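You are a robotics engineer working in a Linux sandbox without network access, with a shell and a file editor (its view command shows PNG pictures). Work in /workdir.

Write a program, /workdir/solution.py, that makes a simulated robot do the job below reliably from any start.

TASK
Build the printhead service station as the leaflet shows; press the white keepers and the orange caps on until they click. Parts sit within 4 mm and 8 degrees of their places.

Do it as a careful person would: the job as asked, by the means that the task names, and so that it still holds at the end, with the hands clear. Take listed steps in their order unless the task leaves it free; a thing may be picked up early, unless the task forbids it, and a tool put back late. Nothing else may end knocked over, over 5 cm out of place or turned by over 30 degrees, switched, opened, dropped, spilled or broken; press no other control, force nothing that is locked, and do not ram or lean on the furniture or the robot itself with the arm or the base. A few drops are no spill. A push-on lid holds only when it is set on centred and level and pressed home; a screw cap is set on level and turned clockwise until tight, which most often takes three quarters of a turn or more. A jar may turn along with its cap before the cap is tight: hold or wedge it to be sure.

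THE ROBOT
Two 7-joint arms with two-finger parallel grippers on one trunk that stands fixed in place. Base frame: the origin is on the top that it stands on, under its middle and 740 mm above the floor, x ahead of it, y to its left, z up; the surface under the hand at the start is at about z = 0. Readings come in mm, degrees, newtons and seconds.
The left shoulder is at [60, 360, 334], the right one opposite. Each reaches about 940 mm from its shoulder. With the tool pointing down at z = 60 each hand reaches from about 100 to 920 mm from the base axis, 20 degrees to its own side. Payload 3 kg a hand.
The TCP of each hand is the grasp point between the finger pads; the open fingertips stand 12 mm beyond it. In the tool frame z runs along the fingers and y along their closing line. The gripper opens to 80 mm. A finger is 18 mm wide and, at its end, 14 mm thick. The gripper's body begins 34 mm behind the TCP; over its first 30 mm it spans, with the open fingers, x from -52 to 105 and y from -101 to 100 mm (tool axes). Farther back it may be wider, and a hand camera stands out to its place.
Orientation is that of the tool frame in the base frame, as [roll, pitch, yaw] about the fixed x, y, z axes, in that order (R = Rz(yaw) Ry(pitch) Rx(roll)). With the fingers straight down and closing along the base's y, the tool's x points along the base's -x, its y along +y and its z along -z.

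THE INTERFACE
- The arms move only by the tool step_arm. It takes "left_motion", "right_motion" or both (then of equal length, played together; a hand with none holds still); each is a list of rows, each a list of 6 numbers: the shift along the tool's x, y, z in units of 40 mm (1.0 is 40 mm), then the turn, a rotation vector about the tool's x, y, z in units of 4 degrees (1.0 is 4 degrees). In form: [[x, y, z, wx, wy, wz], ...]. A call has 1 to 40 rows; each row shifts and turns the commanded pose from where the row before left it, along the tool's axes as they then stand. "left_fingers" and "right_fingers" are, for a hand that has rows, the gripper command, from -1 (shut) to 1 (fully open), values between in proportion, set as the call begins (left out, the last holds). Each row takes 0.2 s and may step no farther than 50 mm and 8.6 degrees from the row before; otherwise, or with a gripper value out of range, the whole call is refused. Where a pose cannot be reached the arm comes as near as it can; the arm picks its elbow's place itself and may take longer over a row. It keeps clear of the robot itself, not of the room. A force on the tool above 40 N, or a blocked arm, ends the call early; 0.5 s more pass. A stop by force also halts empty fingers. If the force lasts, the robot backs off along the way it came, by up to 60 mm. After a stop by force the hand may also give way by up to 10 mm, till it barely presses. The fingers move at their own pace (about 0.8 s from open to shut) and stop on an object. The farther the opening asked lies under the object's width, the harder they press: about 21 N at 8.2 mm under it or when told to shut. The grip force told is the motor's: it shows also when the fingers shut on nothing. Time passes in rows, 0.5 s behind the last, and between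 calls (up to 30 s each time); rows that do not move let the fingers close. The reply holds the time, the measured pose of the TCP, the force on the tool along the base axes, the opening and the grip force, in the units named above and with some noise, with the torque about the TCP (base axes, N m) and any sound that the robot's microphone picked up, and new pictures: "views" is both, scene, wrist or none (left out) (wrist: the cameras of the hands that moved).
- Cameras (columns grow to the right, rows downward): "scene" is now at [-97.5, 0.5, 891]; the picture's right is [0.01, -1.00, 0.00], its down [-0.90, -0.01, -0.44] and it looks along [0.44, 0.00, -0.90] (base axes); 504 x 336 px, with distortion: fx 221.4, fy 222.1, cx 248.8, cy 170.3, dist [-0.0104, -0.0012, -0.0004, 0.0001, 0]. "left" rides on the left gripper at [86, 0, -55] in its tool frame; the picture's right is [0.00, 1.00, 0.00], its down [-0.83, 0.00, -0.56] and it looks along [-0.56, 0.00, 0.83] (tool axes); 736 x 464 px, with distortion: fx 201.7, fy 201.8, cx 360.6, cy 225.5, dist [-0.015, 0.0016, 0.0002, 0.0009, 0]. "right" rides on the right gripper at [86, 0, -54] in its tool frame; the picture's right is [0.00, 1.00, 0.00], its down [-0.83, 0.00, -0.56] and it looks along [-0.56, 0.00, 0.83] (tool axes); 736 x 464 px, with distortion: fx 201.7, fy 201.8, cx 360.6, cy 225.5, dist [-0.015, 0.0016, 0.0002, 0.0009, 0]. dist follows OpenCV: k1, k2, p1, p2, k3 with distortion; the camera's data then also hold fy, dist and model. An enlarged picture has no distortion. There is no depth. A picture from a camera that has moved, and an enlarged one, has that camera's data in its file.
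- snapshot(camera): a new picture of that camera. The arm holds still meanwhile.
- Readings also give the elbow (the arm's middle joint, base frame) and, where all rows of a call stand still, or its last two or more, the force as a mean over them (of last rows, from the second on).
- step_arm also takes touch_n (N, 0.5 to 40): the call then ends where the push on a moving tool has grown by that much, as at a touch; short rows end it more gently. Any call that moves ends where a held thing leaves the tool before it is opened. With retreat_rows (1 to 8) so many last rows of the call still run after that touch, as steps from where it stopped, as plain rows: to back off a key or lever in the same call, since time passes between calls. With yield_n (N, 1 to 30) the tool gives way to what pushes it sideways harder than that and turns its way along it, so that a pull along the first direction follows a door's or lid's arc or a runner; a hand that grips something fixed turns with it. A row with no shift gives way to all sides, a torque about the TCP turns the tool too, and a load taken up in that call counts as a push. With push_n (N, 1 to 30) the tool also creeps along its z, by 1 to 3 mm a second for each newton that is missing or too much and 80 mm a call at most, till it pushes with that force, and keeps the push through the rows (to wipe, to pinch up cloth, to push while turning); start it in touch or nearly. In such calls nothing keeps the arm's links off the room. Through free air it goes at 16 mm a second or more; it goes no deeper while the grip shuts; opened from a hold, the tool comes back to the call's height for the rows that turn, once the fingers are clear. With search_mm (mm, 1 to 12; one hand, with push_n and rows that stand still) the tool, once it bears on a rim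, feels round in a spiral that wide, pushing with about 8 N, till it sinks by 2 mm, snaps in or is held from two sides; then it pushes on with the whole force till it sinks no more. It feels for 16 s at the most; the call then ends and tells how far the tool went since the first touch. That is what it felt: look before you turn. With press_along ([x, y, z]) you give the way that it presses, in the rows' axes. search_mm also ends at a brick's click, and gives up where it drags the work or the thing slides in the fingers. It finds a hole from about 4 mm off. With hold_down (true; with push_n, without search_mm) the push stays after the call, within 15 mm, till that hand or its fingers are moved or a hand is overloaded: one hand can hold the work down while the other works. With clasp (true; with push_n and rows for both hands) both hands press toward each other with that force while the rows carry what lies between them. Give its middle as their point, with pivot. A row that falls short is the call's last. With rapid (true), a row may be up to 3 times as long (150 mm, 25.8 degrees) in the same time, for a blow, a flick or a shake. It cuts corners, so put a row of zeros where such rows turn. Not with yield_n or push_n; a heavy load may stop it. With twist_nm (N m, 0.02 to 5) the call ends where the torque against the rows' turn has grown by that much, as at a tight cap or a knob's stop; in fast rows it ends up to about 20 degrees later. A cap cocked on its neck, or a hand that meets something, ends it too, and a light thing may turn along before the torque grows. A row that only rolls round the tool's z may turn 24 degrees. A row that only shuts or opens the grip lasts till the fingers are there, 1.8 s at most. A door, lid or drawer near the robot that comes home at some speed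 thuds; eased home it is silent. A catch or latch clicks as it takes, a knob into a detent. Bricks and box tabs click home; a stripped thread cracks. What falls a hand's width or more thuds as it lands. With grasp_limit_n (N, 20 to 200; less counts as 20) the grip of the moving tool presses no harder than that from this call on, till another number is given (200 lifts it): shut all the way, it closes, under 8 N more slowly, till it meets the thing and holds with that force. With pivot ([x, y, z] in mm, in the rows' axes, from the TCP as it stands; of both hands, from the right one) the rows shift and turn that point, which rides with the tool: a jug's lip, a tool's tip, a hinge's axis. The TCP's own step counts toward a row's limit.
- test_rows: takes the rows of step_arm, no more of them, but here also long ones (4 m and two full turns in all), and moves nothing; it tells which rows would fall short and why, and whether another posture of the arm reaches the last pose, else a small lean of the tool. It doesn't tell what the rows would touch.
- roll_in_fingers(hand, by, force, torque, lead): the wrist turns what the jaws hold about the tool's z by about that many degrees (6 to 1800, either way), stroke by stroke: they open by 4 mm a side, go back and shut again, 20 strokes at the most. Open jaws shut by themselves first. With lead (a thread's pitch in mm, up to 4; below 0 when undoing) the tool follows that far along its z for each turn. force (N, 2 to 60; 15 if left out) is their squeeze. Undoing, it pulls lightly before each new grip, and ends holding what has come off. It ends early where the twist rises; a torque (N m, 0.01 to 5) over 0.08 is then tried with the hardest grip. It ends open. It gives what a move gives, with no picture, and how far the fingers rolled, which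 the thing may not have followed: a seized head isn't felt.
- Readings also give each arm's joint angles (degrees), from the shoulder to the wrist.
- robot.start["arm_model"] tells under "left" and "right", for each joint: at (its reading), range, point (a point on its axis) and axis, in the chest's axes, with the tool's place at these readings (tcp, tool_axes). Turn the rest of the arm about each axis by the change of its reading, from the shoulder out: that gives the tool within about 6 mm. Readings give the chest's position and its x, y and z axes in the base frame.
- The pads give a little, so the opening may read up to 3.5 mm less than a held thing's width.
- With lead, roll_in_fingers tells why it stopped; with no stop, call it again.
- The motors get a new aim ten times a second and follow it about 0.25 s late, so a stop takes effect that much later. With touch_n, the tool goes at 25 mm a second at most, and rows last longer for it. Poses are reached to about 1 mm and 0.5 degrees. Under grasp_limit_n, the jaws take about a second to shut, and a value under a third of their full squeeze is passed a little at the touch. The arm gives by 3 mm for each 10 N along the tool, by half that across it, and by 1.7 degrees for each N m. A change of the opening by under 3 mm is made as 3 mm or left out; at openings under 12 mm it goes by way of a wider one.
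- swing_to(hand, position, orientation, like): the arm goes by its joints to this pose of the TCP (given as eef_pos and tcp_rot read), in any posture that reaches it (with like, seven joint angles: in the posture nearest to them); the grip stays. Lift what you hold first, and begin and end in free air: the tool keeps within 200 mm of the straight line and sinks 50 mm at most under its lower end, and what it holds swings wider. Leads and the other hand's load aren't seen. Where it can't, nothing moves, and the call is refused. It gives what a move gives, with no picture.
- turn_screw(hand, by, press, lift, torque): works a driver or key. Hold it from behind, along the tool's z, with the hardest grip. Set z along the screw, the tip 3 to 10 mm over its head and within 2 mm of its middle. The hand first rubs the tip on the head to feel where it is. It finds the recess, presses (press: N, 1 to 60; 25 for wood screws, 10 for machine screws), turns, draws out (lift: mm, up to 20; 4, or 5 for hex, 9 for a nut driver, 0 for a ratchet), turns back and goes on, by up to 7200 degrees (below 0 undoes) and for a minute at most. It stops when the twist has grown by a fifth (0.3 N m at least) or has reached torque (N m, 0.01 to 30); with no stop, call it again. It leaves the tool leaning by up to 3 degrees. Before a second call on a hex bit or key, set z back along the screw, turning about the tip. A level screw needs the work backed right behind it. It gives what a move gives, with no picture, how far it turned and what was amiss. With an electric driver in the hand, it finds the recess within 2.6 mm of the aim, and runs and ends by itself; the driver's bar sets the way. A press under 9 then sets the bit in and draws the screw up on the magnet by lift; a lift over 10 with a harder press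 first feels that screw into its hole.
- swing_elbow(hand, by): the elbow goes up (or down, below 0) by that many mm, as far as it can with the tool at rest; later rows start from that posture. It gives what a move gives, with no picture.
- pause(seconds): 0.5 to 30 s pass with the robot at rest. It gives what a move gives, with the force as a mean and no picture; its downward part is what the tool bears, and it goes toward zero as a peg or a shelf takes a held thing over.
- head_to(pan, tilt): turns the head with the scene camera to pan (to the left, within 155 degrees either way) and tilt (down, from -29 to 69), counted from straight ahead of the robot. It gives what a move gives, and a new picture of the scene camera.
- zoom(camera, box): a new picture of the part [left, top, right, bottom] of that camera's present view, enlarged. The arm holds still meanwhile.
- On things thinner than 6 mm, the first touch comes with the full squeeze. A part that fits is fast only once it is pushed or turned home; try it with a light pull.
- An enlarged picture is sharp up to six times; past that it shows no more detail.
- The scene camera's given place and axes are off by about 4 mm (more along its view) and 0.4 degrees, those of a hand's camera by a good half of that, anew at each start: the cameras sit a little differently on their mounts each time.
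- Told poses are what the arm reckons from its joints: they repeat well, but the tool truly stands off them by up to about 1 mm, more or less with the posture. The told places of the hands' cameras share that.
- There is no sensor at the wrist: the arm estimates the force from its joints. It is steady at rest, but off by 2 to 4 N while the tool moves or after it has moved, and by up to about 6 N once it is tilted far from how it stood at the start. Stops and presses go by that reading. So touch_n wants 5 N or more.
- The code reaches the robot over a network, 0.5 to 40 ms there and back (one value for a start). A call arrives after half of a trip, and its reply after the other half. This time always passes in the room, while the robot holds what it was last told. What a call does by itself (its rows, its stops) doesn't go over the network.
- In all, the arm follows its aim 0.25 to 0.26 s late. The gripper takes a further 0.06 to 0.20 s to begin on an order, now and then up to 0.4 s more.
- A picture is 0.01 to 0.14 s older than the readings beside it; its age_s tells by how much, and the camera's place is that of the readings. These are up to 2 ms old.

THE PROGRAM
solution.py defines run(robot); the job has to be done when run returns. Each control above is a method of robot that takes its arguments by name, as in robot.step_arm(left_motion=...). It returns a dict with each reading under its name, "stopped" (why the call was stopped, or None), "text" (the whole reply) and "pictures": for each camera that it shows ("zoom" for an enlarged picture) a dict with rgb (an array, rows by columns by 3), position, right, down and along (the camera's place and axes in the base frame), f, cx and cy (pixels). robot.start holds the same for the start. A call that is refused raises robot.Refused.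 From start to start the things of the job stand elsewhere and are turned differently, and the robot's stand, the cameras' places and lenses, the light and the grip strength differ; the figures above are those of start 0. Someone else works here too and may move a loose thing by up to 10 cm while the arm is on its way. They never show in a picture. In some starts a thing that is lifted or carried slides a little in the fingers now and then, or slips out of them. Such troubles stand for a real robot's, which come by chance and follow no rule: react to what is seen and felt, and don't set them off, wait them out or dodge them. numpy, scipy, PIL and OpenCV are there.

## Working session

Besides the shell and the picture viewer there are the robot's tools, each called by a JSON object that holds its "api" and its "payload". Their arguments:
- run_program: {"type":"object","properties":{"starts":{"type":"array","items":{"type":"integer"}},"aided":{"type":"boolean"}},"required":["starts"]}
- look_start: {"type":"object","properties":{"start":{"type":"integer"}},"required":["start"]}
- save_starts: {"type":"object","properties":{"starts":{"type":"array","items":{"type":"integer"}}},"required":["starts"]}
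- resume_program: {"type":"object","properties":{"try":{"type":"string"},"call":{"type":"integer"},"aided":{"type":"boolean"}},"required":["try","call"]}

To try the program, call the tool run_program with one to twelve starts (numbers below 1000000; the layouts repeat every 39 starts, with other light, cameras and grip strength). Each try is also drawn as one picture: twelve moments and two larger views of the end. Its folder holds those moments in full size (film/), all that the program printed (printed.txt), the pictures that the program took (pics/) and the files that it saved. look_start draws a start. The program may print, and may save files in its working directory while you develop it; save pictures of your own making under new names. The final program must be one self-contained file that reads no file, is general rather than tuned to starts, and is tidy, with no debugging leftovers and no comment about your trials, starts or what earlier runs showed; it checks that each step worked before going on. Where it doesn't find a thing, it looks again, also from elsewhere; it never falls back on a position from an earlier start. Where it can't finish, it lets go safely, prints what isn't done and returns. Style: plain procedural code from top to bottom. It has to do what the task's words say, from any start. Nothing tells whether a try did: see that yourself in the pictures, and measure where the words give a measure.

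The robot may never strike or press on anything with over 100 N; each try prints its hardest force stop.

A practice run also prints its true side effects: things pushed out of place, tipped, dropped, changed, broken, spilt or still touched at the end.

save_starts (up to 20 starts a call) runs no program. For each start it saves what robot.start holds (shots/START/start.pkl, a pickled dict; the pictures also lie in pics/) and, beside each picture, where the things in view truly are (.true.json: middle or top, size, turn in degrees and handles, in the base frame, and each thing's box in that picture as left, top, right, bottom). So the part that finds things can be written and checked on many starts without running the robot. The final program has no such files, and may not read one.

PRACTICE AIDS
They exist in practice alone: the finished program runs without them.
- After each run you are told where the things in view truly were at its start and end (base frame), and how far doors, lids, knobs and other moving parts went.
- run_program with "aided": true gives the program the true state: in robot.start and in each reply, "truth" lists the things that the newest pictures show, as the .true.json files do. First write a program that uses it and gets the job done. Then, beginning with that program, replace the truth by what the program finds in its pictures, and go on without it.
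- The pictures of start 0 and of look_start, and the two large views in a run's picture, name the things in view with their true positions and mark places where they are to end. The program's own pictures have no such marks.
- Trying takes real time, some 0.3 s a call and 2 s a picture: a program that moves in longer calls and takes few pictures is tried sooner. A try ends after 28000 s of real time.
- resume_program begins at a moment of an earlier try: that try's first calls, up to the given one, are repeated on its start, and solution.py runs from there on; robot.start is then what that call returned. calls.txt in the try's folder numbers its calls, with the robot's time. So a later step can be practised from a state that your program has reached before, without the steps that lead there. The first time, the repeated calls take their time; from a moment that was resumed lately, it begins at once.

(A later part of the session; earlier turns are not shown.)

{"api": "run_program", "payload": {"starts": [1,3,22,9,10,12,14,15], "aided": true}}

```text
start 1: the program ran to its end; ended at 863 s after 495 calls; force stops 0; side effects: none; picture: runs/034_start1/film.png
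truly, at the start (base frame, mm): station chassis middle [190.0, 44.0, 21.0], turned 88.0 degrees; waste ink pad middle [410.0, 293.0, 14.0], turned -33.0 degrees; spittoon hood middle [292.0, 493.0, 17.0], turned 147.0 degrees; nozzle wiper middle [304.0, 151.0, 16.0], turned 148.0 degrees; nozzle wiper middle [274.0, 260.0, 16.0], turned 113.0 degrees; sled spring middle [431.0, 197.0, 10.0], turned 17.0 degrees; cap sled middle [414.0, -171.0, 6.0], turned 158.0 degrees; post keeper middle [350.0, -21.0, 7.0], turned -82.0 degrees; post keeper middle [339.0, -315.0, 7.0], turned -30.0 degrees; nozzle cap middle [202.0, -199.0, 7.0], turned 84.0 degrees; nozzle cap middle [104.0, -69.0, 7.0], turned -3.0 degrees; nozzle cap middle [334.0, -77.0, 7.0], turned -26.0 degrees; nozzle cap middle [375.0, 30.0, 7.0], turned -85.0 degrees; leaflet middle [610.0, 125.0, 133.0], turned -90.0 degrees; pack of surface wipes middle [601.0, 545.0, 27.0], turned -83.0 degrees
truly, at the end (base frame, mm): station chassis middle [190.0, 41.0, 21.0], turned 88.0 degrees; waste ink pad middle [187.0, -45.0, 20.0], turned 88.0 degrees; spittoon hood middle [187.0, -45.0, 23.0], turned 88.0 degrees; nozzle wiper middle [204.0, 4.0, 22.0], turned 88.0 degrees; nozzle wiper middle [172.0, 6.0, 22.0], turned 88.0 degrees; sled spring middle [193.0, 138.0, 16.0], turned -109.0 degrees; cap sled middle [192.0, 89.0, 32.0], turned -92.0 degrees; post keeper middle [193.0, 137.0, 39.0], turned -13.0 degrees; post keeper middle [190.0, 41.0, 39.0], turned -122.0 degrees; nozzle cap middle [191.0, 61.0, 41.0], turned -92.0 degrees; nozzle cap middle [192.0, 99.0, 41.0], turned -92.0 degrees; nozzle cap middle [191.0, 80.0, 41.0], turned -92.0 degrees; nozzle cap middle [193.0, 118.0, 41.0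], turned -92.0 degrees; pack of surface wipes middle [601.0, 545.0, 27.0], turned -83.0 degrees; sticky notes middle [601.0, -715.0, 5.0], turned -102.0 degrees

start 3: the program ran to its end; ended at 802 s after 468 calls; force stops 1, the hardest at 40 N; side effects: none; picture: runs/034_start3/film.png
truly, at the start (base frame, mm): station chassis middle [241.0, -59.0, 21.0], turned 178.0 degrees; waste ink pad middle [373.0, 62.0, 14.0], turned -83.0 degrees; spittoon hood middle [298.0, 254.0, 17.0], turned 160.0 degrees; nozzle wiper middle [414.0, 383.0, 16.0], turned -75.0 degrees; nozzle wiper middle [341.0, 165.0, 16.0], turned -85.0 degrees; sled spring middle [451.0, 163.0, 10.0], turned 82.0 degrees; sled spring middle [272.0, 119.0, 10.0], turned 127.0 degrees; cap sled middle [153.0, -202.0, 6.0], turned 152.0 degrees; post keeper middle [232.0, 57.0, 7.0], turned 75.0 degrees; post keeper middle [193.0, -130.0, 7.0], turned -155.0 degrees; nozzle cap middle [255.0, -193.0, 7.0], turned -133.0 degrees; nozzle cap middle [216.0, 113.0, 7.0], turned -8.0 degrees; nozzle cap middle [282.0, -376.0, 7.0], turned -56.0 degrees; nozzle cap middle [461.0, -43.0, 7.0], turned -34.0 degrees; leaflet middle [610.0, 25.0, 133.0], turned -90.0 degrees; pack of surface wipes middle [601.0, 445.0, 27.0], turned -83.0 degrees
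truly, at the end (base frame, mm): station chassis middle [246.0, -58.0, 21.0], turned 178.0 degrees; waste ink pad middle [332.0, -62.0, 20.0], turned -2.0 degrees; spittoon hood middle [332.0, -62.0, 23.0], turned 178.0 degrees; nozzle wiper middle [281.0, -75.0, 22.0], turned 178.0 degrees; nozzle wiper middle [282.0, -44.0, 22.0], turned 178.0 degrees; sled spring middle [150.0, -55.0, 16.0], turned -100.0 degrees; cap sled middle [198.0, -56.0, 32.0], turned 178.0 degrees; post keeper middle [150.0, -54.0, 39.0], turned -18.0 degrees; post keeper middle [246.0, -58.0, 39.0], turned -90.0 degrees; nozzle cap middle [208.0, -56.0, 41.0], turned -2.0 degrees; nozzle cap middle [189.0, -56.0, 41.0], turned -2.0 degrees; nozzle cap middle [227.0, -57.0, 41.0], turned -2.0 degrees; nozzle cap middle [170.0, -55.0, 41.0], turned -2.0 degrees; pack of surface wipes middle [601.0, 445.0, 27.0], turned -83.0 degrees

start 22: the program ran to its end; ended at 663 s after 410 calls; force stops 0; side effects: none; picture: runs/034_start22/film.png
truly, at the start (base frame, mm): station chassis middle [272.0, -164.0, 21.0], turned 114.0 degrees; waste ink pad middle [217.0, 296.0, 14.0], turned -24.0 degrees; spittoon hood middle [147.0, 23.0, 17.0], turned 169.0 degrees; nozzle wiper middle [409.0, -88.0, 16.0], turned 146.0 degrees; nozzle wiper middle [228.0, 66.0, 16.0], turned -83.0 degrees; sled spring middle [265.0, 112.0, 10.0], turned 82.0 degrees; sled spring middle [254.0, 241.0, 10.0], turned 21.0 degrees; cap sled middle [395.0, 1.0, 6.0], turned -1.0 degrees; post keeper middle [293.0, -432.0, 7.0], turned -116.0 degrees; post keeper middle [460.0, -371.0, 7.0], turned -4.0 degrees; nozzle cap middle [278.0, -340.0, 7.0], turned -31.0 degrees; nozzle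 cap middle [360.0, -337.0, 7.0], turned -121.0 degrees; nozzle cap middle [463.0, -233.0, 7.0], turned 17.0 degrees; leaflet middle [610.0, -125.0, 133.0], turned -90.0 degrees; pack of surface wipes middle [601.0, 295.0, 27.0], turned -83.0 degrees
truly, at the end (base frame, mm): station chassis middle [270.0, -167.0, 21.0], turned 114.0 degrees; waste ink pad middle [306.0, -245.0, 20.0], turned -66.0 degrees; spittoon hood middle [306.0, -245.0, 23.0], turned -66.0 degrees; nozzle wiper middle [271.0, -206.0, 22.0], turned 114.0 degrees; nozzle wiper middle [300.0, -193.0, 22.0], turned -66.0 degrees; cap sled middle [251.0, -123.0, 32.0], turned -66.0 degrees; post keeper middle [231.0, -80.0, 39.0], turned -70.0 degrees; post keeper middle [270.0, -167.0, 39.0], turned 133.0 degrees; nozzle cap middle [263.0, -149.0, 41.0], turned -66.0 degrees; nozzle cap middle [239.0, -97.0, 41.0], turned -65.0 degrees; nozzle cap middle [255.0, -132.0, 41.0], turned -66.0 degrees; nozzle cap middle [247.0, -114.0, 41.0], turned 114.0 degrees; mug middle [601.0, 685.0, 48.0], turned -125.0 degrees; pack of surface wipes middle [601.0, 295.0, 27.0], turned -83.0 degrees

start 9: the program ran to its end; ended at 739 s after 454 calls; force stops 1, the hardest at 40 N; side effects: none; picture: runs/034_start9/film.png
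truly, at the start (base frame, mm): station chassis middle [256.0, -54.0, 21.0], turned 16.0 degrees; waste ink pad middle [454.0, 198.0, 14.0], turned 37.0 degrees; spittoon hood middle [101.0, 87.0, 17.0], turned 178.0 degrees; nozzle wiper middle [214.0, 51.0, 16.0], turned 132.0 degrees; nozzle wiper middle [239.0, 312.0, 16.0], turned -44.0 degrees; sled spring middle [230.0, -241.0, 10.0], turned 139.0 degrees; cap sled middle [417.0, 32.0, 6.0], turned -87.0 degrees; post keeper middle [411.0, -155.0, 7.0], turned 153.0 degrees; post keeper middle [459.0, -351.0, 7.0], turned 123.0 degrees; nozzle cap middle [123.0, -199.0, 7.0], turned 54.0 degrees; nozzle cap middle [362.0, -282.0, 7.0], turned -31.0 degrees; nozzle cap middle [307.0, -181.0, 7.0], turned -26.0 degrees; nozzle cap middle [216.0, -319.0, 7.0], turned -1.0 degrees; leaflet middle [604.0, 1.0, 133.0], turned -92.0 degrees
truly, at the end (base frame, mm): station chassis middle [255.0, -53.0, 21.0], turned 16.0 degrees; waste ink pad middle [172.0, -77.0, 20.0], turned 16.0 degrees; spittoon hood middle [172.0, -77.0, 23.0], turned -164.0 degrees; nozzle wiper middle [216.0, -48.0, 22.0], turned -164.0 degrees; nozzle wiper middle [225.0, -79.0, 22.0], turned 16.0 degrees; cap sled middle [302.0, -40.0, 32.0], turned -164.0 degrees; post keeper middle [255.0, -53.0, 39.0], turned 168.0 degrees; post keeper middle [348.0, -28.0, 39.0], turned 49.0 degrees; nozzle cap middle [329.0, -33.0, 41.0], turned -165.0 degrees; nozzle cap middle [311.0, -38.0, 41.0], turned -164.0 degrees; nozzle cap middle [274.0, -48.0, 41.0], turned 16.0 degrees; nozzle cap middle [292.0, -43.0, 41.0], turned 16.0 degrees; pack of surface wipes middle [601.0, 395.0, 27.0], turned -83.0 degrees; mug middle [601.0, 785.0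, 48.0], turned -125.0 degrees

start 10: the program ran to its end; ended at 678 s after 408 calls; force stops 0; side effects: none; picture: runs/034_start10/film.png
truly, at the start (base frame, mm): station chassis middle [160.0, 39.0, 21.0], turned 68.0 degrees; waste ink pad middle [305.0, 275.0, 14.0], turned -83.0 degrees; spittoon hood middle [375.0, 202.0, 17.0], turned -96.0 degrees; nozzle wiper middle [307.0, 196.0, 16.0], turned 39.0 degrees; nozzle wiper middle [392.0, 274.0, 16.0], turned 114.0 degrees; sled spring middle [374.0, 60.0, 10.0], turned -1.0 degrees; sled spring middle [398.0, 348.0, 10.0], turned 168.0 degrees; cap sled middle [379.0, -79.0, 6.0], turned 23.0 degrees; post keeper middle [375.0, 0.0, 7.0], turned -153.0 degrees; post keeper middle [450.0, 26.0, 7.0], turned 82.0 degrees; nozzle cap middle [289.0, 37.0, 7.0], turned -8.0 degrees; nozzle cap middle [331.0, 52.0, 7.0], turned 152.0 degrees; nozzle cap middle [405.0, -301.0, 7.0], turned 62.0 degrees; nozzle cap middle [292.0, -185.0, 7.0], turned 81.0 degrees; leaflet middle [594.0, -35.0, 133.0], turned -93.0 degrees; pack of surface wipes middle [601.0, 445.0, 27.0], turned -83.0 degrees
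truly, at the end (base frame, mm): station chassis middle [160.0, 40.0, 21.0], turned 68.0 degrees; waste ink pad middle [129.0, -39.0, 20.0], turned -112.0 degrees; spittoon hood middle [129.0, -39.0, 23.0], turned -112.0 degrees; nozzle wiper middle [132.0, 13.0, 22.0], turned 68.0 degrees; nozzle wiper middle [162.0, 1.0, 22.0], turned 69.0 degrees; sled spring middle [196.0, 129.0, 16.0], turned 46.0 degrees; sled spring middle [161.0, 41.0, 16.0], turned -56.0 degrees; cap sled middle [178.0, 84.0, 32.0], turned 68.0 degrees; post keeper middle [160.0, 40.0, 39.0], turned -17.0 degrees; post keeper middle [196.0, 129.0, 39.0], turned 150.0 degrees; nozzle cap middle [189.0, 111.0, 41.0], turned -112.0 degrees; nozzle cap middle [175.0, 75.0, 41.0], turned 69.0 degrees; nozzle cap middle [167.0, 58.0, 41.0], turned -112.0 degrees; nozzle cap middle [182.0, 93.0, 41.0], turned -112.0 degrees; pack of surface wipes middle [601.0, 445.0, 27.0], turned -83.0 degrees

start 12: the program ran to its end; ended at 725 s after 432 calls; force stops 0; side effects: none; picture: runs/034_start12/film.png
truly, at the start (base frame, mm): station chassis middle [218.0, -61.0, 21.0], turned 4.0 degrees; waste ink pad middle [295.0, 130.0, 14.0], turned -179.0 degrees; spittoon hood middle [306.0, 281.0, 17.0], turned -141.0 degrees; nozzle wiper middle [436.0, 209.0, 16.0], turned 86.0 degrees; nozzle wiper middle [154.0, 82.0, 16.0], turned -157.0 degrees; sled spring middle [302.0, 44.0, 10.0], turned 89.0 degrees; sled spring middle [437.0, -128.0, 10.0], turned 45.0 degrees; cap sled middle [381.0, -32.0, 6.0], turned -82.0 degrees; post keeper middle [435.0, -402.0, 7.0], turned 125.0 degrees; post keeper middle [309.0, -223.0, 7.0], turned 17.0 degrees; nozzle cap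 middle [245.0, -169.0, 7.0], turned 42.0 degrees; nozzle cap middle [265.0, -395.0, 7.0], turned 61.0 degrees; nozzle cap middle [429.0, -302.0, 7.0], turned -144.0 degrees; nozzle cap middle [369.0, -326.0, 7.0], turned 143.0 degrees; leaflet middle [610.0, -75.0, 133.0], turned -90.0 degrees; pack of surface wipes middle [601.0, 345.0, 27.0], turned -83.0 degrees
truly, at the end (base frame, mm): station chassis middle [219.0, -64.0, 21.0], turned 3.0 degrees; waste ink pad middle [133.0, -69.0, 20.0], turned -177.0 degrees; spittoon hood middle [133.0, -69.0, 23.0], turned -177.0 degrees; nozzle wiper middle [184.0, -82.0, 22.0], turned 3.0 degrees; nozzle wiper middle [182.0, -50.0, 22.0], turned -177.0 degrees; sled spring middle [218.0, -63.0, 16.0], turned 71.0 degrees; cap sled middle [267.0, -62.0, 32.0], turned -177.0 degrees; post keeper middle [315.0, -59.0, 39.0], turned 66.0 degrees; nozzle cap middle [238.0, -64.0, 41.0], turned 3.0 degrees; nozzle cap middle [276.0, -61.0, 41.0], turned 3.0 degrees; nozzle cap middle [295.0, -60.0, 41.0], turned 3.0 degrees; nozzle cap middle [257.0, -63.0, 41.0], turned 3.0 degrees; pack of surface wipes middle [601.0, 345.0, 27.0], turned -83.0 degrees; mug middle [601.0, 735.0, 48.0], turned -125.0 degrees

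start 14: the program ran to its end; ended at 832 s after 477 calls; force stops 0; side effects: none; picture: runs/034_start14/film.png
truly, at the start (base frame, mm): station chassis middle [321.0, 15.0, 21.0], turned 100.0 degrees; waste ink pad middle [289.0, 438.0, 14.0], turned -62.0 degrees; spittoon hood middle [177.0, 228.0, 17.0], turned -139.0 degrees; nozzle wiper middle [199.0, 53.0, 16.0], turned 159.0 degrees; nozzle wiper middle [409.0, -1.0, 16.0], turned -74.0 degrees; sled spring middle [329.0, -197.0, 10.0], turned 99.0 degrees; sled spring middle [439.0, -135.0, 10.0], turned 113.0 degrees; cap sled middle [430.0, 227.0, 6.0], turned 85.0 degrees; post keeper middle [462.0, -264.0, 7.0], turned 37.0 degrees; post keeper middle [303.0, -296.0, 7.0], turned 60.0 degrees; nozzle cap middle [221.0, -144.0, 7.0], turned 59.0 degrees; nozzle cap middle [343.0, -244.0, 7.0], turned -16.0 degrees; nozzle cap middle [126.0, -164.0, 7.0], turned -80.0 degrees; nozzle cap middle [435.0, -61.0, 7.0], turned -176.0 degrees; leaflet middle [604.0, 51.0, 133.0], turned -90.0 degrees
truly, at the end (base frame, mm): station chassis middle [323.0, 15.0, 21.0], turned 100.0 degrees; waste ink pad middle [338.0, -69.0, 20.0], turned -80.0 degrees; spittoon hood middle [338.0, -70.0, 23.0], turned -80.0 degrees; nozzle wiper middle [345.0, -17.0, 22.0], turned 100.0 degrees; nozzle wiper middle [314.0, -23.0, 22.0], turned -80.0 degrees; sled spring middle [306.0, 111.0, 16.0], turned 50.0 degrees; cap sled middle [315.0, 62.0, 32.0], turned 100.0 degrees; post keeper middle [306.0, 110.0, 39.0], turned 138.0 degrees; post keeper middle [323.0, 15.0, 39.0], turned 2.0 degrees; nozzle cap middle [309.0, 90.0, 41.0], turned -80.0 degrees; nozzle cap middle [320.0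, 34.0, 41.0], turned -80.0 degrees; nozzle cap middle [313.0, 72.0, 41.0], turned -80.0 degrees; nozzle cap middle [316.0, 53.0, 41.0], turned 100.0 degrees; pack of surface wipes middle [601.0, 445.0, 27.0], turned -83.0 degrees

start 15: the program ran to its end; ended at 733 s after 442 calls; force stops 0; side effects: none; picture: runs/034_start15/film.png
truly, at the start (base frame, mm): station chassis middle [286.0, 13.0, 21.0], turned -93.0 degrees; waste ink pad middle [184.0, -42.0, 14.0], turned 34.0 degrees; spittoon hood middle [395.0, 100.0, 17.0], turned 110.0 degrees; nozzle wiper middle [258.0, 283.0, 16.0], turned -79.0 degrees; nozzle wiper middle [260.0, 318.0, 16.0], turned -93.0 degrees; sled spring middle [325.0, -135.0, 10.0], turned 82.0 degrees; sled spring middle [365.0, -76.0, 10.0], turned 144.0 degrees; cap sled middle [141.0, -149.0, 6.0], turned 10.0 degrees; post keeper middle [196.0, 109.0, 7.0], turned 150.0 degrees; post keeper middle [235.0, -298.0, 7.0], turned -80.0 degrees; nozzle cap middle [207.0, -240.0, 7.0], turned -99.0 degrees; nozzle cap middle [275.0, -395.0, 7.0], turned 91.0 degrees; nozzle cap middle [366.0, -328.0, 7.0], turned -41.0 degrees; nozzle cap middle [359.0, -239.0, 7.0], turned -123.0 degrees; leaflet middle [560.0, 25.0, 133.0], turned -90.0 degrees; pack of surface wipes middle [551.0, 445.0, 27.0], turned -83.0 degrees
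truly, at the end (base frame, mm): station chassis middle [288.0, 13.0, 21.0], turned -93.0 degrees; waste ink pad middle [292.0, 98.0, 20.0], turned 87.0 degrees; spittoon hood middle [293.0, 99.0, 23.0], turned 87.0 degrees; nozzle wiper middle [274.0, 49.0, 22.0], turned -93.0 degrees; nozzle wiper middle [306.0, 48.0, 22.0], turned -93.0 degrees; sled spring middle [283.0, -84.0, 16.0], turned 56.0 degrees; sled spring middle [287.0, 12.0, 16.0], turned 164.0 degrees; cap sled middle [286.0, -35.0, 32.0], turned 87.0 degrees; post keeper middle [288.0, 13.0, 39.0], turned 80.0 degrees; post keeper middle [283.0, -83.0, 39.0], turned 165.0 degrees; nozzle cap middle [287.0, -7.0, 41.0], turned -93.0 degrees; nozzle cap middle [285.0, -45.0, 41.0], turned -93.0 degrees; nozzle cap middle [284.0, -64.0, 41.0], turned -93.0 degrees; nozzle cap middle [286.0, -26.0, 41.0], turned -93.0 degrees; pack of surface wipes middle [551.0, 445.0, 27.0], turned -83.0 degrees
```

```bash
cd /workdir; for s in 1 3 22 9 10 12 14 15; do echo "== $s: $(grep -c snap runs/034_start$s/log.txt) snaps"; grep "PLAN\|SLIDE\|SURVEY\|INSPECT\|REFUSED\|FELL\|PUT BACK\|UNREACH\|DRAG" runs/034_start$s/log.txt | sed "s/    //; s/[(),']//g; s/PLAN //; s/INSPECT /I/; s/left/L/; s/right/R/" | cut -c1-40 | tr '\n' ';'; echo; done; grep -B3 -A3 "40 N\|over the limit\|above" runs/034_start3/log.txt runs/034_start9/log.txt | cut -c1-250 | head -40
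```

```text
== 1: 6 snaps
SURVEY;pad R -1 36;hood L -1 49;spring L -1 12;spring R -1 12;FELL;Ispring 110;Ispring 30;spring R 1 12;spring R 0 12;spring R -1 12;wiper R -1 24;wiper R -1 12;sled R -1 36;keeper L -1 14;keeper R -1 14;Ikeeper 110;Ikeeper 30;keeper R -1 14;Icap 30;cap L 1 28;cap L 0 28;cap R -1 28;Icap 30;cap R 0 28;cap R -1 28;Icap 30;cap R 1 18;REFUSED swing_to it found no way there; ;REFUSED swing_to it found no way there; ;REFUSED swing_to it found no way there; ;REFUSED swing_to it found no way there; ;cap L 1 33;cap L 0 28;cap L 0 28;cap L -1 28;Icap 30;cap L 0 28;cap R -1 28;
== 3: 6 snaps
SURVEY;pad L -1 52;hood R -1 49;spring R -1 12;spring L -1 12;wiper R -1 24;wiper L -1 12;sled L 0 51;Isled 110;Isled 30;sled L 0 45;sled L -1 36;keeper L -1 14;keeper L -1 14;Icap 30;cap L 1 28;cap L 0 28;REFUSED swing_to it found no way there; ;cap L -1 28;Icap 30;cap L 1 28;cap L 0 28;cap L -1 28;Icap 30;cap R 1 28;cap R 0 28;Icap 110;Icap 30;cap L 0 28;REFUSED swing_to it found no way there; ;REFUSED swing_to it found no way there; ;REFUSED swing_to it found no way there; ;REFUSED swing_to it found no way there; ;REFUSED swing_to it found no way there; ;REFUSED swing_to it found no way there; ;REFUSED swing_to it found no way there; ;REFUSED swing_to it found no way there; ;REFUSED swing_to it found no way there; ;REFUSED swing_to it found no way there; ;REFUSED swing_to it found no way there; ;REFUSED swing_to it found no way there; ;REFUSED swing_to it found no way there; ;cap L -1 28;Icap 30;cap L 0 28;cap L -1 28;
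== 22: 6 snaps
SURVEY;pad R -1 52;hood L -1 65;spring R -1 12;spring R -1 12;wiper L -1 24;wiper L -1 12;sled L -1 36;keeper L -1 14;keeper L -1 14;Icap 30;cap L 1 28;cap L 0 28;cap L -1 28;Icap 30;cap L 0 28;cap L -1 28;Icap 30;cap R 1 28;cap R 0 28;cap L -1 28;Icap 30;cap L 1 28;cap L 0 28;cap L -1 28;
== 9: 6 snaps
SURVEY;pad L -1 52;hood R -1 49;spring L -1 12;spring L -1 12;wiper R -1 24;wiper R -1 24;REFUSED swing_to it found no way there; ;REFUSED swing_to it found no way there; ;REFUSED swing_to it found no way there; ;REFUSED swing_to it found no way there; ;REFUSED swing_to it found no way there; ;REFUSED swing_to it found no way there; ;REFUSED swing_to it found no way there; ;REFUSED swing_to it found no way there; ;REFUSED swing_to it found no way there; ;PUT BACK;wiper R -1 24;wiper R -1 12;sled R -1 36;keeper L -1 14;keeper L -1 14;Icap 30;cap L 1 28;cap R 0 28;cap R -1 28;Icap 30;cap L 1 28;cap L 0 28;cap R 0 28;cap R -1 28;Icap 30;cap L 0 28;cap L -1 28;Icap 30;cap L 1 28;cap L 0 28;REFUSED swing_to it found no way there; ;REFUSED swing_to it found no way there; ;cap L -1 28;
== 10: 6 snaps
SURVEY;pad L -1 36;hood L -1 49;spring R -1 12;spring R -1 12;wiper R -1 12;wiper R -1 12;sled R -1 36;keeper R -1 14;keeper R -1 14;Icap 30;cap R 0 28;cap R -1 28;Icap 30;cap R 0 28;cap R -1 28;Icap 30;cap L 0 28;Icap 110;Icap 30;cap L 0 28;cap L -1 28;Icap 30;cap L 1 28;cap L 0 28;cap R -1 28;
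== 12: 6 snaps
SURVEY;pad L -1 52;hood L -1 49;spring L -1 12;spring L -1 12;wiper L -1 24;wiper R 0 24;wiper R -1 12;sled L -1 36;keeper R -1 14;keeper L -1 14;Icap 30;cap L 1 28;cap L 0 28;cap L -1 28;Icap 30;cap R 0 28;cap R -1 28;Icap 30;cap L 1 28;cap R 0 28;cap R -1 28;Icap 30;cap L 1 28;cap L 0 28;cap L -1 28;
== 14: 6 snaps
SURVEY;pad L -1 36;hood R -1 49;spring L -1 12;Ispring 30;spring L 1 12;spring L 0 12;spring L 0 12;spring L -1 12;wiper R -1 24;Iwiper 30;wiper R -1 12;sled R -1 36;keeper L -1 14;keeper R -1 14;Icap 30;cap L 0 28;cap L -1 28;Icap 30;cap L 1 28;cap L 0 28;REFUSED swing_to it found no way there; ;cap L -1 28;Icap 30;cap L 1 28;cap L 0 28;cap L -1 28;Icap 30;cap L 1 28;cap L 0 28;REFUSED swing_to it found no way there; ;REFUSED swing_to it found no way there; ;REFUSED swing_to it found no way there; ;cap L 0 28;REFUSED swing_to it found no way there; ;REFUSED swing_to it found no way there; ;REFUSED swing_to it found no way there; ;cap L -1 28;
== 15: 6 snaps
SURVEY;pad L -1 52;hood R -1 49;spring R -1 12;spring L -1 12;wiper R -1 24;PUT BACK;wiper R -1 24;wiper R -1 12;sled L -1 36;keeper R -1 14;keeper L -1 14;Icap 30;cap L 0 28;cap L -1 28;Icap 30;cap L 0 28;cap L -1 28;Icap 30;cap R 0 28;Icap 110;Icap 30;cap L 1 18;cap L 0 28;cap L -1 28;Icap 30;cap L 0 28;cap L -1 28;
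runs/034_start3/log.txt-      seen pad [372.88  62.47  14.  ] [0. 0. 1.] 1.8 0.83 | [(1.8, 0.83), (1.55, 0.82), (0.85, 0.33), (0.84, 0.32), (0.43, 0.11)]
runs/034_start3/log.txt-  179   58.9 step_ l  [372.9, 61.9, 68.9] F [-0.4, 0.4, -0.3] w 62.1 
runs/034_start3/log.txt-  181   61.0 step_ l {'touch_n': 7} [373.1, 61.8, 28.3] F [-0.2, -0.3, -1.0] w 62.1 
runs/034_start3/log.txt:  183   62.0 step_ l {'left_fingers': -1.0} [373.4, 62.0, 29.2] F [-0.8, 0.4, 2.4] w 40.2  stops so far: 1, the hardest at 40 N stopped in row 1 (left hand): the force on the tool passed its limit at 40 N (the readings are fro
runs/034_start3/log.txt-    took [ 0.52 -0.47  0.7  -0.01  0.1  -0.26] 52.0 40.2
runs/034_start3/log.txt:  184   63.5 step_ l  [372.9, 62.6, 93.5] F [-0.6, 0.0, -0.5] w 38.7  stops so far: 1, the hardest at 40 N
runs/034_start3/log.txt:  189   66.6 swing l  [326.5, -62.9, 99.0] F [-0.2, 1.3, -0.9] w 38.7 [ 60  16  -2 137   1  26  54] stops so far: 1, the hardest at 40 N
runs/034_start3/log.txt-    view 14
runs/034_start3/log.txt-    grip [ 1.31 -0.   -1.31  0.09 -0.66 -0.05] 0.42
runs/034_start3/log.txt-    grip [ 3.2  -0.04 -2.53  0.05  2.28 -0.07] 0.46
runs/034_start3/log.txt-    station [ 1.17  0.42 -0.04 -0.    0.01 -0.19] 0.75
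runs/034_start3/log.txt:  194   68.1 step_ l  [329.8, -63.0, 54.4] F [-0.2, -0.1, -0.2] w 38.7  stops so far: 1, the hardest at 40 N
runs/034_start3/log.txt-    view 15
runs/034_start3/log.txt-    grip [-0.14  0.    0.8  -0.05  1.    0.04] 0.55
runs/034_start3/log.txt-    grip [-0.17  0.01  0.83 -0.05  1.01  0.06] 0.55
runs/034_start3/log.txt-    station [ 0.1  -0.   -0.07  0.    0.01  0.  ] 0.79
runs/034_start3/log.txt:  197   69.2 step_ l  [329.1, -63.0, 56.2] F [0.0, 0.0, -0.8] w 38.7  stops so far: 1, the hardest at 40 N
runs/034_start3/log.txt:  199   70.8 step_ l {'touch_n': 7} [329.2, -63.6, 47.4] F [0.2, 0.5, -0.1] w 38.7  stops so far: 1, the hardest at 40 N stopped in row 6 (left hand): the force on the tool changed by as much as was asked; the commanded pose n
runs/034_start3/log.txt-    down [ 0.02 -0.64 12.91 -0.14 -0.06 -0.03]
runs/034_start3/log.txt:  201   73.6 step_ l {'push_n': 8, 'press_along': [0.0069812602979615525, 0.0017452858334771916, 0.9999741076557993]} [330.5, -63.5, 35.5] F [-0.3, 2.0, 7.4] w 38.7  stops so far: 1, the hardest at 40 N
runs/034_start3/log.txt-    down [ 1.32 -0.54  1.01 -0.13  0.04 -0.03]
runs/034_start3/log.txt:  204   75.3 step_ l {'left_fingers': 0.3999999999999999} [330.5, -63.5, 35.6] F [0.1, 0.3, 0.2] w 55.7  stops so far: 1, the hardest at 40 N
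runs/034_start3/log.txt:  205   76.9 step_ l  [329.0, -62.9, 97.2] F [-0.5, -0.5, -1.8] w 55.7  stops so far: 1, the hardest at 40 N
runs/034_start3/log.txt-    view 16
runs/034_start3/log.txt-    seated [ 1.87 -0.51  0.88  0.04  0.06 -0.08] 0.84
runs/034_start3/log.txt-    PLAN hood ('right', -1, 49)
runs/034_start3/log.txt:  213   82.1 swing l  [429.2, 520.8, 330.1] F [0.4, 0.3, -1.1] w 55.7 [-19 -25  -4 145  -2  60  -2] stops so far: 1, the hardest at 40 N
runs/034_start3/log.txt:  216   85.5 swing r  [495.5, 131.3, 206.0] F [0.0, -0.3, -0.6] w 80.0 [ 40  24  11 108 -26  43  26] stops so far: 1, the hardest at 40 N
runs/034_start3/log.txt:  217   86.7 swing r  [298.3, 253.3, 93.6] F [-0.4, -0.3, 0.6] w 80.0 [ 48  40  24 101 -22  44  12] stops so far: 1, the hardest at 40 N
runs/034_start3/log.txt:  218   88.8 step_ r {'right_fingers': 0.4750000000000001} [298.0, 254.2, 93.9] F [-0.9, -0.7, 0.8] w 59.0  stops so far: 1, the hardest at 40 N
runs/034_start3/log.txt-    view 17
runs/034_start3/log.txt-      seen hood [298.07 253.57  17.  ] [0. 0. 1.] 1.8 0.81 | [(1.8, 0.81), (1.24, 0.54), (0.68, 0.29), (0.64, 0.3)]
runs/034_start3/log.txt:  222   90.8 step_ r  [298.1, 253.7, 68.9] F [-1.0, 0.1, 0.8] w 59.0  stops so far: 1, the hardest at 40 N
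runs/034_start3/log.txt:  224   93.0 step_ r {'touch_n': 7} [297.5, 253.8, 29.3] F [-0.4, 0.1, -0.1] w 59.0  stops so far: 1, the hardest at 40 N
runs/034_start3/log.txt:  226   94.3 step_ r {'right_fingers': -1.0} [298.2, 253.5, 29.3] F [-0.4, 0.3, -0.1] w 48.3  stops so far: 1, the hardest at 40 N
runs/034_start3/log.txt-    took [ 0.13 -0.07  0.3  -0.22 -0.03 -0.2 ] 49.0 48.3
runs/034_start3/log.txt:  228   95.8 step_ r  [298.1, 253.6, 94.4] F [-0.6, -1.2, -1.0] w 48.3  stops so far: 1, the hardest at 40 N
runs/034_start3/log.txt:  232   98.3 swing r  [327.8, -62.9, 99.8] F [-0.8, -0.2, -1.0] w 48.3 [ 36   5  11 156  -2  19 -38] stops so far: 1, the hardest at 40 N
runs/034_start3/log.txt-    view 18
runs/034_start3/log.txt-    grip [ 0.11 -0.03  0.31 -0.12  0.2  -0.14] 0.8
```

View /workdir/runs/034_start12/film.png

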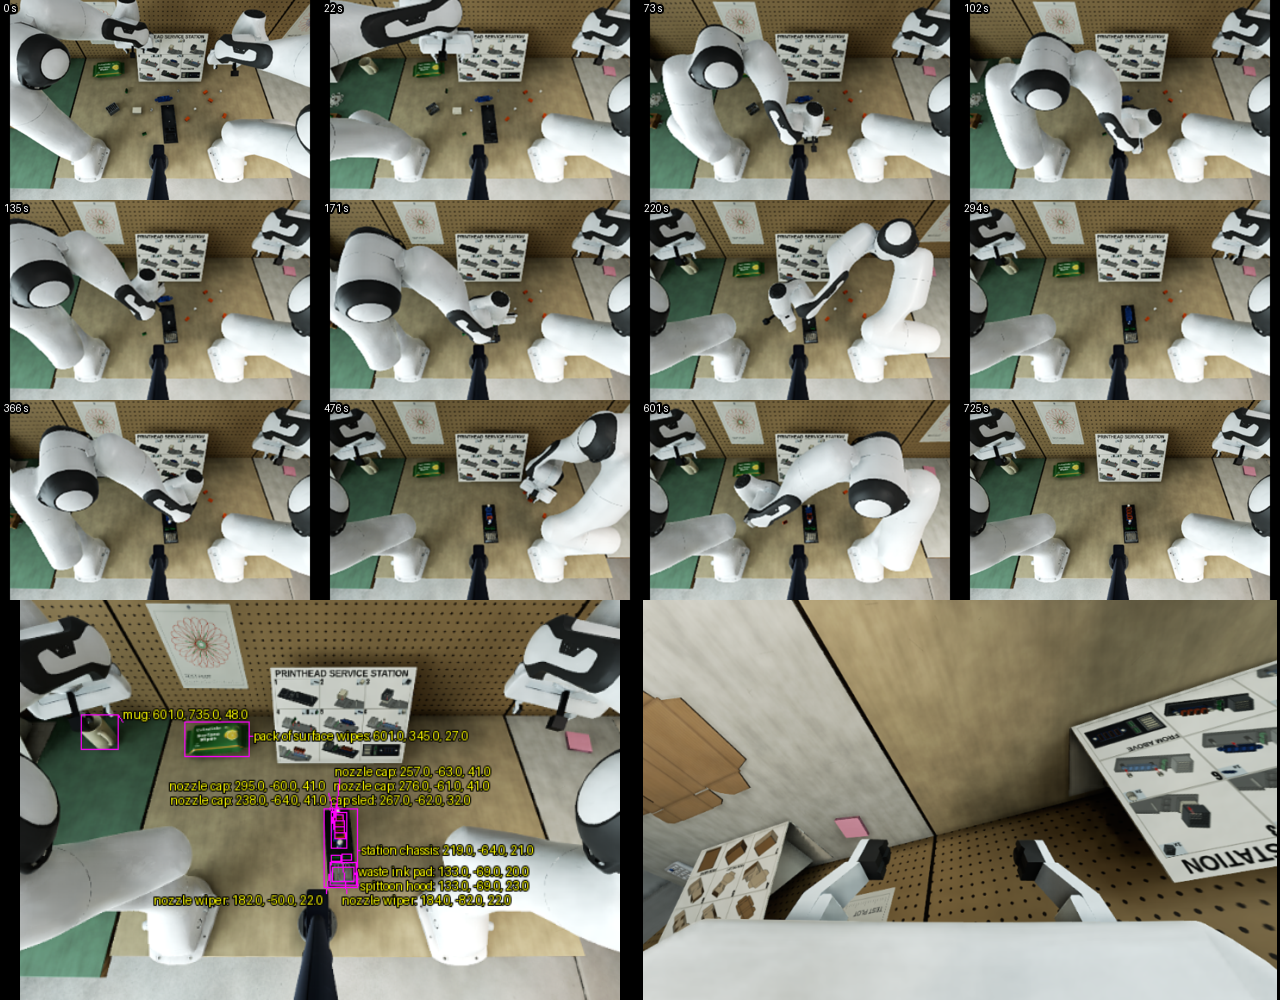

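```bash
cd /workdir; cat tmp/lg.sh; f() { sed 's/ stops so far: [0-9]*, the hardest at [0-9]* N//; s/stopped in row \([0-9]*\) ([a-z]* hand): the force on the tool changed.*/TOUCH\1/' runs/$1/log.txt | grep -v "^    view" | cut -c1-170; }; echo == 14; f 034_start14 | grep -n "PLAN spring\|INSPECT spring"; f 034_start14 | grep "seen spring" | head; echo == 1; f 034_start1 | grep -B22 "INSPECT keeper 110"; for s in 3 10 15; do echo == $s;  f 034_start$s | grep -B9 -A12 "INSPECT cap 110"; done
```

```text
#!/bin/bash
# lg.sh run from count : compact log
grep -v "  seen \|step_ . {'[a-z]*_fingers\|view " runs/$1/log.txt | sed -e 's/stopped in row \([0-9]*\) ([a-z]* hand): the force on the tool changed.*/TOUCH \1/' -e 's/^ *[0-9]* *\([0-9.]*\) \(s[a-z_]*\)/\1 \2/' -e 's/, / /g' -e 's/  */ /g' | cut -c1-${W:-170} | tail -n +$2 | head -n $3
== 14
94:    PLAN spring ('left', -1, 12)
119:    INSPECT spring 30
124:    PLAN spring ('left', 1, 12)
141:    PLAN spring ('left', 0, 12)
146:    PLAN spring ('left', 0, 12)
162:    PLAN spring ('left', -1, 12)
      seen spring [ 437.66 -134.55   10.  ] [-0. -0. -1.] 1.12 0.75 | [(1.07, 0.72), (0.78, 0.7), (0.76, 0.7)]
      seen spring [ 303.78 -292.21   10.  ] [-0. -0.  1.] 0.59 0.72 | [(0.48, 0.72)]
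      seen spring [ 460.78 -260.32   10.  ] [-0.  0.  1.] 0.59 0.73 | [(0.48, 0.73), (0.42, 0.72), (0.42, 0.71)]
      seen spring [ 330.14 -195.37   10.  ] [-0. -0.  1.] 1.23 0.82 | [(1.12, 0.82)]
      seen spring [ -17.11 -141.03   10.  ] [ 0. -0.  1.] 0.36 0.08 | [(0.27, 0.05), (0.27, 0.05), (0.25, 0.08)]
      seen spring [188.33 206.69  10.  ] [0. 0. 1.] 0.39 0.25 | [(0.32, 0.28), (0.3, 0.27), (0.28, 0.25)]
      seen spring [ 328.63 -196.5    10.  ] [ 0. -0.  1.] 1.62 0.71 | [(1.62, 0.71), (1.39, 0.71), (0.67, 0.41), (0.62, 0.41)]
      seen spring [ 438.63 -134.87   10.  ] [-0. -0. -1.] 1.52 0.69 | [(1.52, 0.69), (0.67, 0.44), (0.66, 0.43)]
      seen spring [ 438.81 -135.94   10.  ] [-0. -0. -1.] 1.52 0.75 | [(1.51, 0.75), (1.1, 0.72), (1.09, 0.71)]
      seen spring [382.73 439.05   6.  ] [ 1. -0.  0.] 1.44 0.73 | [(1.43, 0.72), (1.32, 0.72)]
== 1
  754  397.1 step_ l {'touch_n': 7} [339.9, -314.6, 18.5] F [1.2, 0.9, 0.7] w 23.6 
  756  398.6 step_ l {'left_fingers': -1.0} [339.9, -314.7, 18.6] F [1.2, 0.8, 1.0] w 13.0 
    took [-0.26  0.41 -0.54 -0.1   0.2  -0.09] 14.0 13.0
  759  400.1 step_ l  [349.2, -315.2, 84.3] F [0.7, -1.5, -0.7] w 13.0 
  765  403.6 swing l  [189.7, 43.0, 116.6] F [-0.2, -1.0, 0.1] w 12.9 [ 73  -4  -5 162  -7  30 -17]
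    grip [0.42 0.04 0.97 0.05 3.02 0.  ] 0.79
    grip [0.4  0.05 1.04 0.06 3.37 0.01] 0.8
    station [ 0.01  0.68  0.01 -0.    0.01 -0.26] 0.69
  772  405.7 step_ l  [190.6, 44.7, 68.2] F [1.1, -0.3, 1.3] w 12.9 
    grip [ 0.17  0.01 -0.39  0.04 -0.84  0.  ] 0.79
    grip [ 0.24  0.01 -0.45  0.04 -0.89  0.  ] 0.8
    station [ 0.13 -0.24  0.01  0.    0.02  0.09] 0.63
  778  407.3 step_ l  [190.0, 43.5, 68.4] F [-0.7, 0.7, 1.7] w 12.9 
  782  409.4 step_ l {'touch_n': 7} [190.1, 43.6, 52.2] F [1.2, -0.2, -2.2] w 12.9  heard: snap TOUCH8
    down [ 0.08  0.01  1.27 -0.12 -0.1   0.06]
  785  410.8 step_ l {'left_fingers': -0.55} [190.2, 43.4, 52.8] F [2.1, 0.3, 0.7] w 17.8 
  786  412.3 step_ l  [189.8, 43.5, 117.0] F [0.6, -1.1, 0.9] w 17.8 
    seated [ 0.05 -0.03  1.12 -0.96  0.14 -0.  ] 0.66
    PLAN keeper ('right', -1, 14)
  808  425.2 swing l  [429.9, 519.9, 329.4] F [0.2, -0.4, 1.0] w 17.8 [-19 -25  -4 145  -2  60  -2]
  812  428.1 swing r  [357.1, -12.4, 84.0] F [-0.9, 0.8, -0.4] w 39.9 [ 47  16   2 140   0  32   4]
  814  429.4 step_ r {'right_fingers': -0.4} [357.1, -12.6, 83.9] F [-1.0, 0.8, -0.5] w 23.8 
    INSPECT keeper 110
== 3
 1156  610.4 step_ r {'right_fingers': -0.050000000000000044} [298.1, 81.4, 12.9] F [-1.4, -0.4, 0.3] w 38.4 
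 1158  611.9 step_ r  [298.1, 80.8, 77.9] F [-0.8, -0.5, 0.9] w 38.4 
    PLAN cap ('right', 0, 28)
 1169  622.2 swing r  [444.7, 124.7, 351.7] F [-1.2, 0.4, -1.6] w 38.4 [  20   20   54  110  -81   87 -179]
 1170  624.1 swing r  [259.8, 102.8, 81.2] F [-1.0, 1.0, -1.2] w 38.4 [   9   60   72  124  -86   89 -203]
 1171  625.2 step_ r {'right_fingers': -0.050000000000000044} [260.1, 102.8, 81.3] F [-1.1, 1.0, -1.2] w 38.4 
      seen cap [301.54  75.11   6.5 ] [-1.  0. -0.] 1.4 0.7 | [(1.4, 0.7), (0.99, 0.72), (0.5, 0.24), (0.43, 0.27)]
 1182  629.0 step_ r  [273.4, 91.2, 60.1] F [-0.1, 0.3, -1.5] w 38.4  right hand out of reach, approached as far as the arm can: row 2 (row 2: joint 7 at its end (1 is at
 1184  630.0 step_ r  [267.1, 94.3, 71.0] F [0.5, -0.2, -0.9] w 38.4  right hand out of reach, approached as far as the arm can: row 2 (row 2: joint 7 at its end (1 is at
    INSPECT cap 110
 1203  638.6 swing r  [340.3, 119.3, 153.6] F [0.1, -1.0, -1.2] w 38.4 [  25   30   49  120  -72   72 -178]
 1206  641.0 swing r  [340.7, 74.9, 124.9] F [-0.8, -1.9, -1.2] w 38.4 [  54   15    3  134   -2   31 -122]
 1207  642.7 step_ r {'right_fingers': 1.0} [341.6, 74.7, 124.8] F [-0.9, -1.8, -1.4] w 79.8 
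      seen cap [302.61  75.01   6.5 ] [-1. -0. -0.] 1.3 0.8 | [(1.22, 0.7), (1.13, 0.61), (0.44, 0.44)]
    INSPECT cap 30
 1220  649.4 swing r  [342.6, 74.5, 124.8] F [-1.1, -1.6, -1.4] w 79.8 [  54   15    3  134   -2   31 -122]
      seen cap [302.47  74.76   6.5 ] [-1. -0. -0.] 1.52 0.8 | [(1.52, 0.8), (0.78, 0.55), (0.6, 0.38), (0.18, 0.33)]
    PLAN cap ('left', 0, 28)
 1233  658.4 swing r  [429.9, -520.2, 329.8] F [-1.5, -0.2, -0.5] w 79.8 [-19 -25  -4 145  -2  60  -2]
 1238  664.1 swing l  [258.5, 89.4, 80.8] F [1.5, 1.4, -2.5] w 32.5 [  24    3   28  162 -123   22 -206]
 1240  665.5 step_ l {'left_fingers': -0.050000000000000044} [258.5, 89.5, 80.8] F [1.5, 1.3, -2.4] w 38.6 
      seen cap [302.37  75.26   6.5 ] [-1.  0.  0.] 1.42 0.71 | [(1.42, 0.71), (1.02, 0.73), (0.43, 0.33), (0.42, 0.26)]
== 10
  977  481.0 swing l  [284.5, -229.3, 80.5] F [-1.1, 0.5, 1.8] w 80.1 [  36   72   62   73  -63  102 -180]
  978  482.5 step_ l {'left_fingers': -0.050000000000000044} [284.6, -229.3, 80.5] F [-1.1, 0.5, 2.2] w 37.6 
      seen cap [ 291.76 -185.      6.5 ] [1. 0. 0.] 1.45 0.74 | [(1.45, 0.74), (1.02, 0.75), (0.42, 0.23), (0.19, 0.35)]
  985  485.2 step_ l  [286.3, -214.6, 56.2] F [0.0, 0.5, 2.5] w 37.6 
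  987  487.7 step_ l {'touch_n': 7} [290.6, -189.9, 16.2] F [-1.7, -0.6, 3.4] w 37.6 
  988  489.2 step_ l {'left_fingers': -1.0} [290.6, -190.0, 16.3] F [-1.4, -0.4, 3.2] w 0.0 
    took [-0.31  0.27  0.35  0.01  0.08 -0.26] 28.0 0.0
  990  490.7 step_ l {'left_fingers': -0.050000000000000044} [290.6, -190.0, 16.3] F [-1.3, -0.3, 3.0] w 38.1 
  991  492.4 step_ l  [284.0, -230.2, 81.4] F [0.5, 1.1, 1.5] w 38.1 
    INSPECT cap 110
 1008  500.3 swing l  [377.2, -246.2, 160.2] F [0.2, 0.2, 0.5] w 38.1 [ 27  44  46  95 -48  58 -75]
 1010  502.2 swing l  [311.9, -150.1, 125.0] F [1.0, 1.9, 0.6] w 38.1 [ 61  21   3 124  -2  35 -55]
 1012  503.7 step_ l {'left_fingers': 1.0} [311.8, -150.2, 124.5] F [0.8, 1.0, -0.9] w 80.1 
      seen cap [ 328.62 -135.62    6.5 ] [-1. -0.  0.] 1.28 0.74 | [(1.27, 0.78), (1.04, 0.58), (0.33, 0.35)]
    INSPECT cap 30
 1028  511.0 swing l  [348.1, -100.2, 124.4] F [-2.0, -0.4, 0.6] w 80.1 [ 56  18   2 129  -1  33 -62]
      seen cap [ 328.38 -135.65    6.5 ] [ 1. -0. -0.] 1.32 0.75 | [(0.96, 0.6), (0.96, 0.6), (0.84, 0.42), (-0.08, 0.29)]
    PLAN cap ('left', 0, 28)
 1040  516.4 swing l  [397.3, -100.0, 139.1] F [-0.2, 1.7, 0.5] w 80.1 [ 47  20   6 123  -3  37 -64]
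 1043  519.8 swing l  [332.2, -181.2, 81.0] F [-1.5, -0.9, 2.4] w 80.1 [  38   56   38   81  -37   89 -179]
 1045  521.5 step_ l {'left_fingers': -0.050000000000000044} [332.2, -181.1, 80.9] F [-1.3, -0.9, 2.5] w 37.6 
      seen cap [ 328.62 -136.06    6.5 ] [ 1.  0. -0.] 1.43 0.73 | [(1.43, 0.73), (1.02, 0.75), (0.46, 0.36), (0.46, 0.29)]
== 15
  994  544.1 swing r  [276.2, -441.3, 81.3] F [-0.9, -2.3, -0.2] w 18.2 [ -39   -5    7  171   43   41 -163]
  995  545.7 step_ r {'right_fingers': -0.050000000000000044} [276.3, -441.4, 81.4] F [-1.0, -2.2, -0.2] w 38.2 
      seen cap [ 274.8  -396.25    6.5 ] [1. 0. 0.] 1.44 0.75 | [(1.44, 0.75), (0.98, 0.72), (0.42, 0.26), (0.42, 0.33)]
 1000  548.5 step_ r  [275.3, -426.5, 56.1] F [-0.7, -1.3, 0.7] w 38.2 
 1003  551.0 step_ r {'touch_n': 7} [274.9, -401.5, 16.5] F [-2.1, -1.7, 1.7] w 38.2 
 1004  552.5 step_ r {'right_fingers': -1.0} [274.9, -401.5, 16.5] F [-2.1, -1.6, 1.6] w 0.0 
    took [-0.07  0.09  0.55  0.1   0.17 -0.23] 28.0 0.0
 1005  554.1 step_ r {'right_fingers': -0.050000000000000044} [274.9, -401.5, 16.5] F [-2.1, -1.7, 1.7] w 38.0 
 1007  555.9 step_ r  [276.4, -441.9, 81.8] F [-2.0, 0.4, -1.9] w 38.0 
    INSPECT cap 110
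 1020  564.0 swing r  [430.9, -519.8, 330.9] F [-2.8, -0.2, -2.8] w 38.0 [-20 -25  -4 144  -2  61  -2]
 1023  566.9 swing l  [534.8, 85.6, 230.0] F [2.2, 0.4, 0.9] w 79.8 [ 10  15  26 116 -27  66  -6]
 1025  569.9 swing l  [295.3, -361.9, 124.6] F [2.8, -0.5, 1.0] w 79.8 [ 40  68  56  66 -54  71 -27]
      seen cap [ 245.02 -301.07    6.5 ] [-1.  0. -0.] 1.29 0.8 | [(1.28, 0.79), (0.85, 0.38), (0.81, 0.5), (0.68, 0.41), (0.31, 0.36)]
      seen cap [ 362.25 -328.58   14.  ] [ 0. -1.  0.] 0.98 0.5 | [(0.95, 0.44), (0.93, 0.82), (0.9, 0.81), (0.72, 0.6), (0.18, 0.46)]
    INSPECT cap 30
 1039  577.0 swing l  [295.8, -260.9, 140.0] F [0.1, -0.7, 0.1] w 79.8 [ 27  47  50  98 -43  56   4]
 1040  577.9 swing l  [244.8, -261.0, 124.3] F [0.9, 1.5, 0.9] w 79.8 [ 29  47  51 102 -45  54  10]
      seen cap [ 244.54 -301.15    6.5 ] [1. 0. 0.] 1.31 0.74 | [(0.99, 0.5), (0.91, 0.55), (0.91, 0.55), (0.6, 0.39)]
    PLAN cap ('left', 1, 18)
 1053  585.4 swing l  [244.4, -301.1, 77.8] F [2.2, 0.7, 2.8] w 79.8 [ 32  61  54  90 -55  59 -68]
 1054  586.9 step_ l {'left_fingers': -0.30000000000000004} [244.4, -301.0, 77.7] F [2.2, 0.6, 2.6] w 27.9 
```

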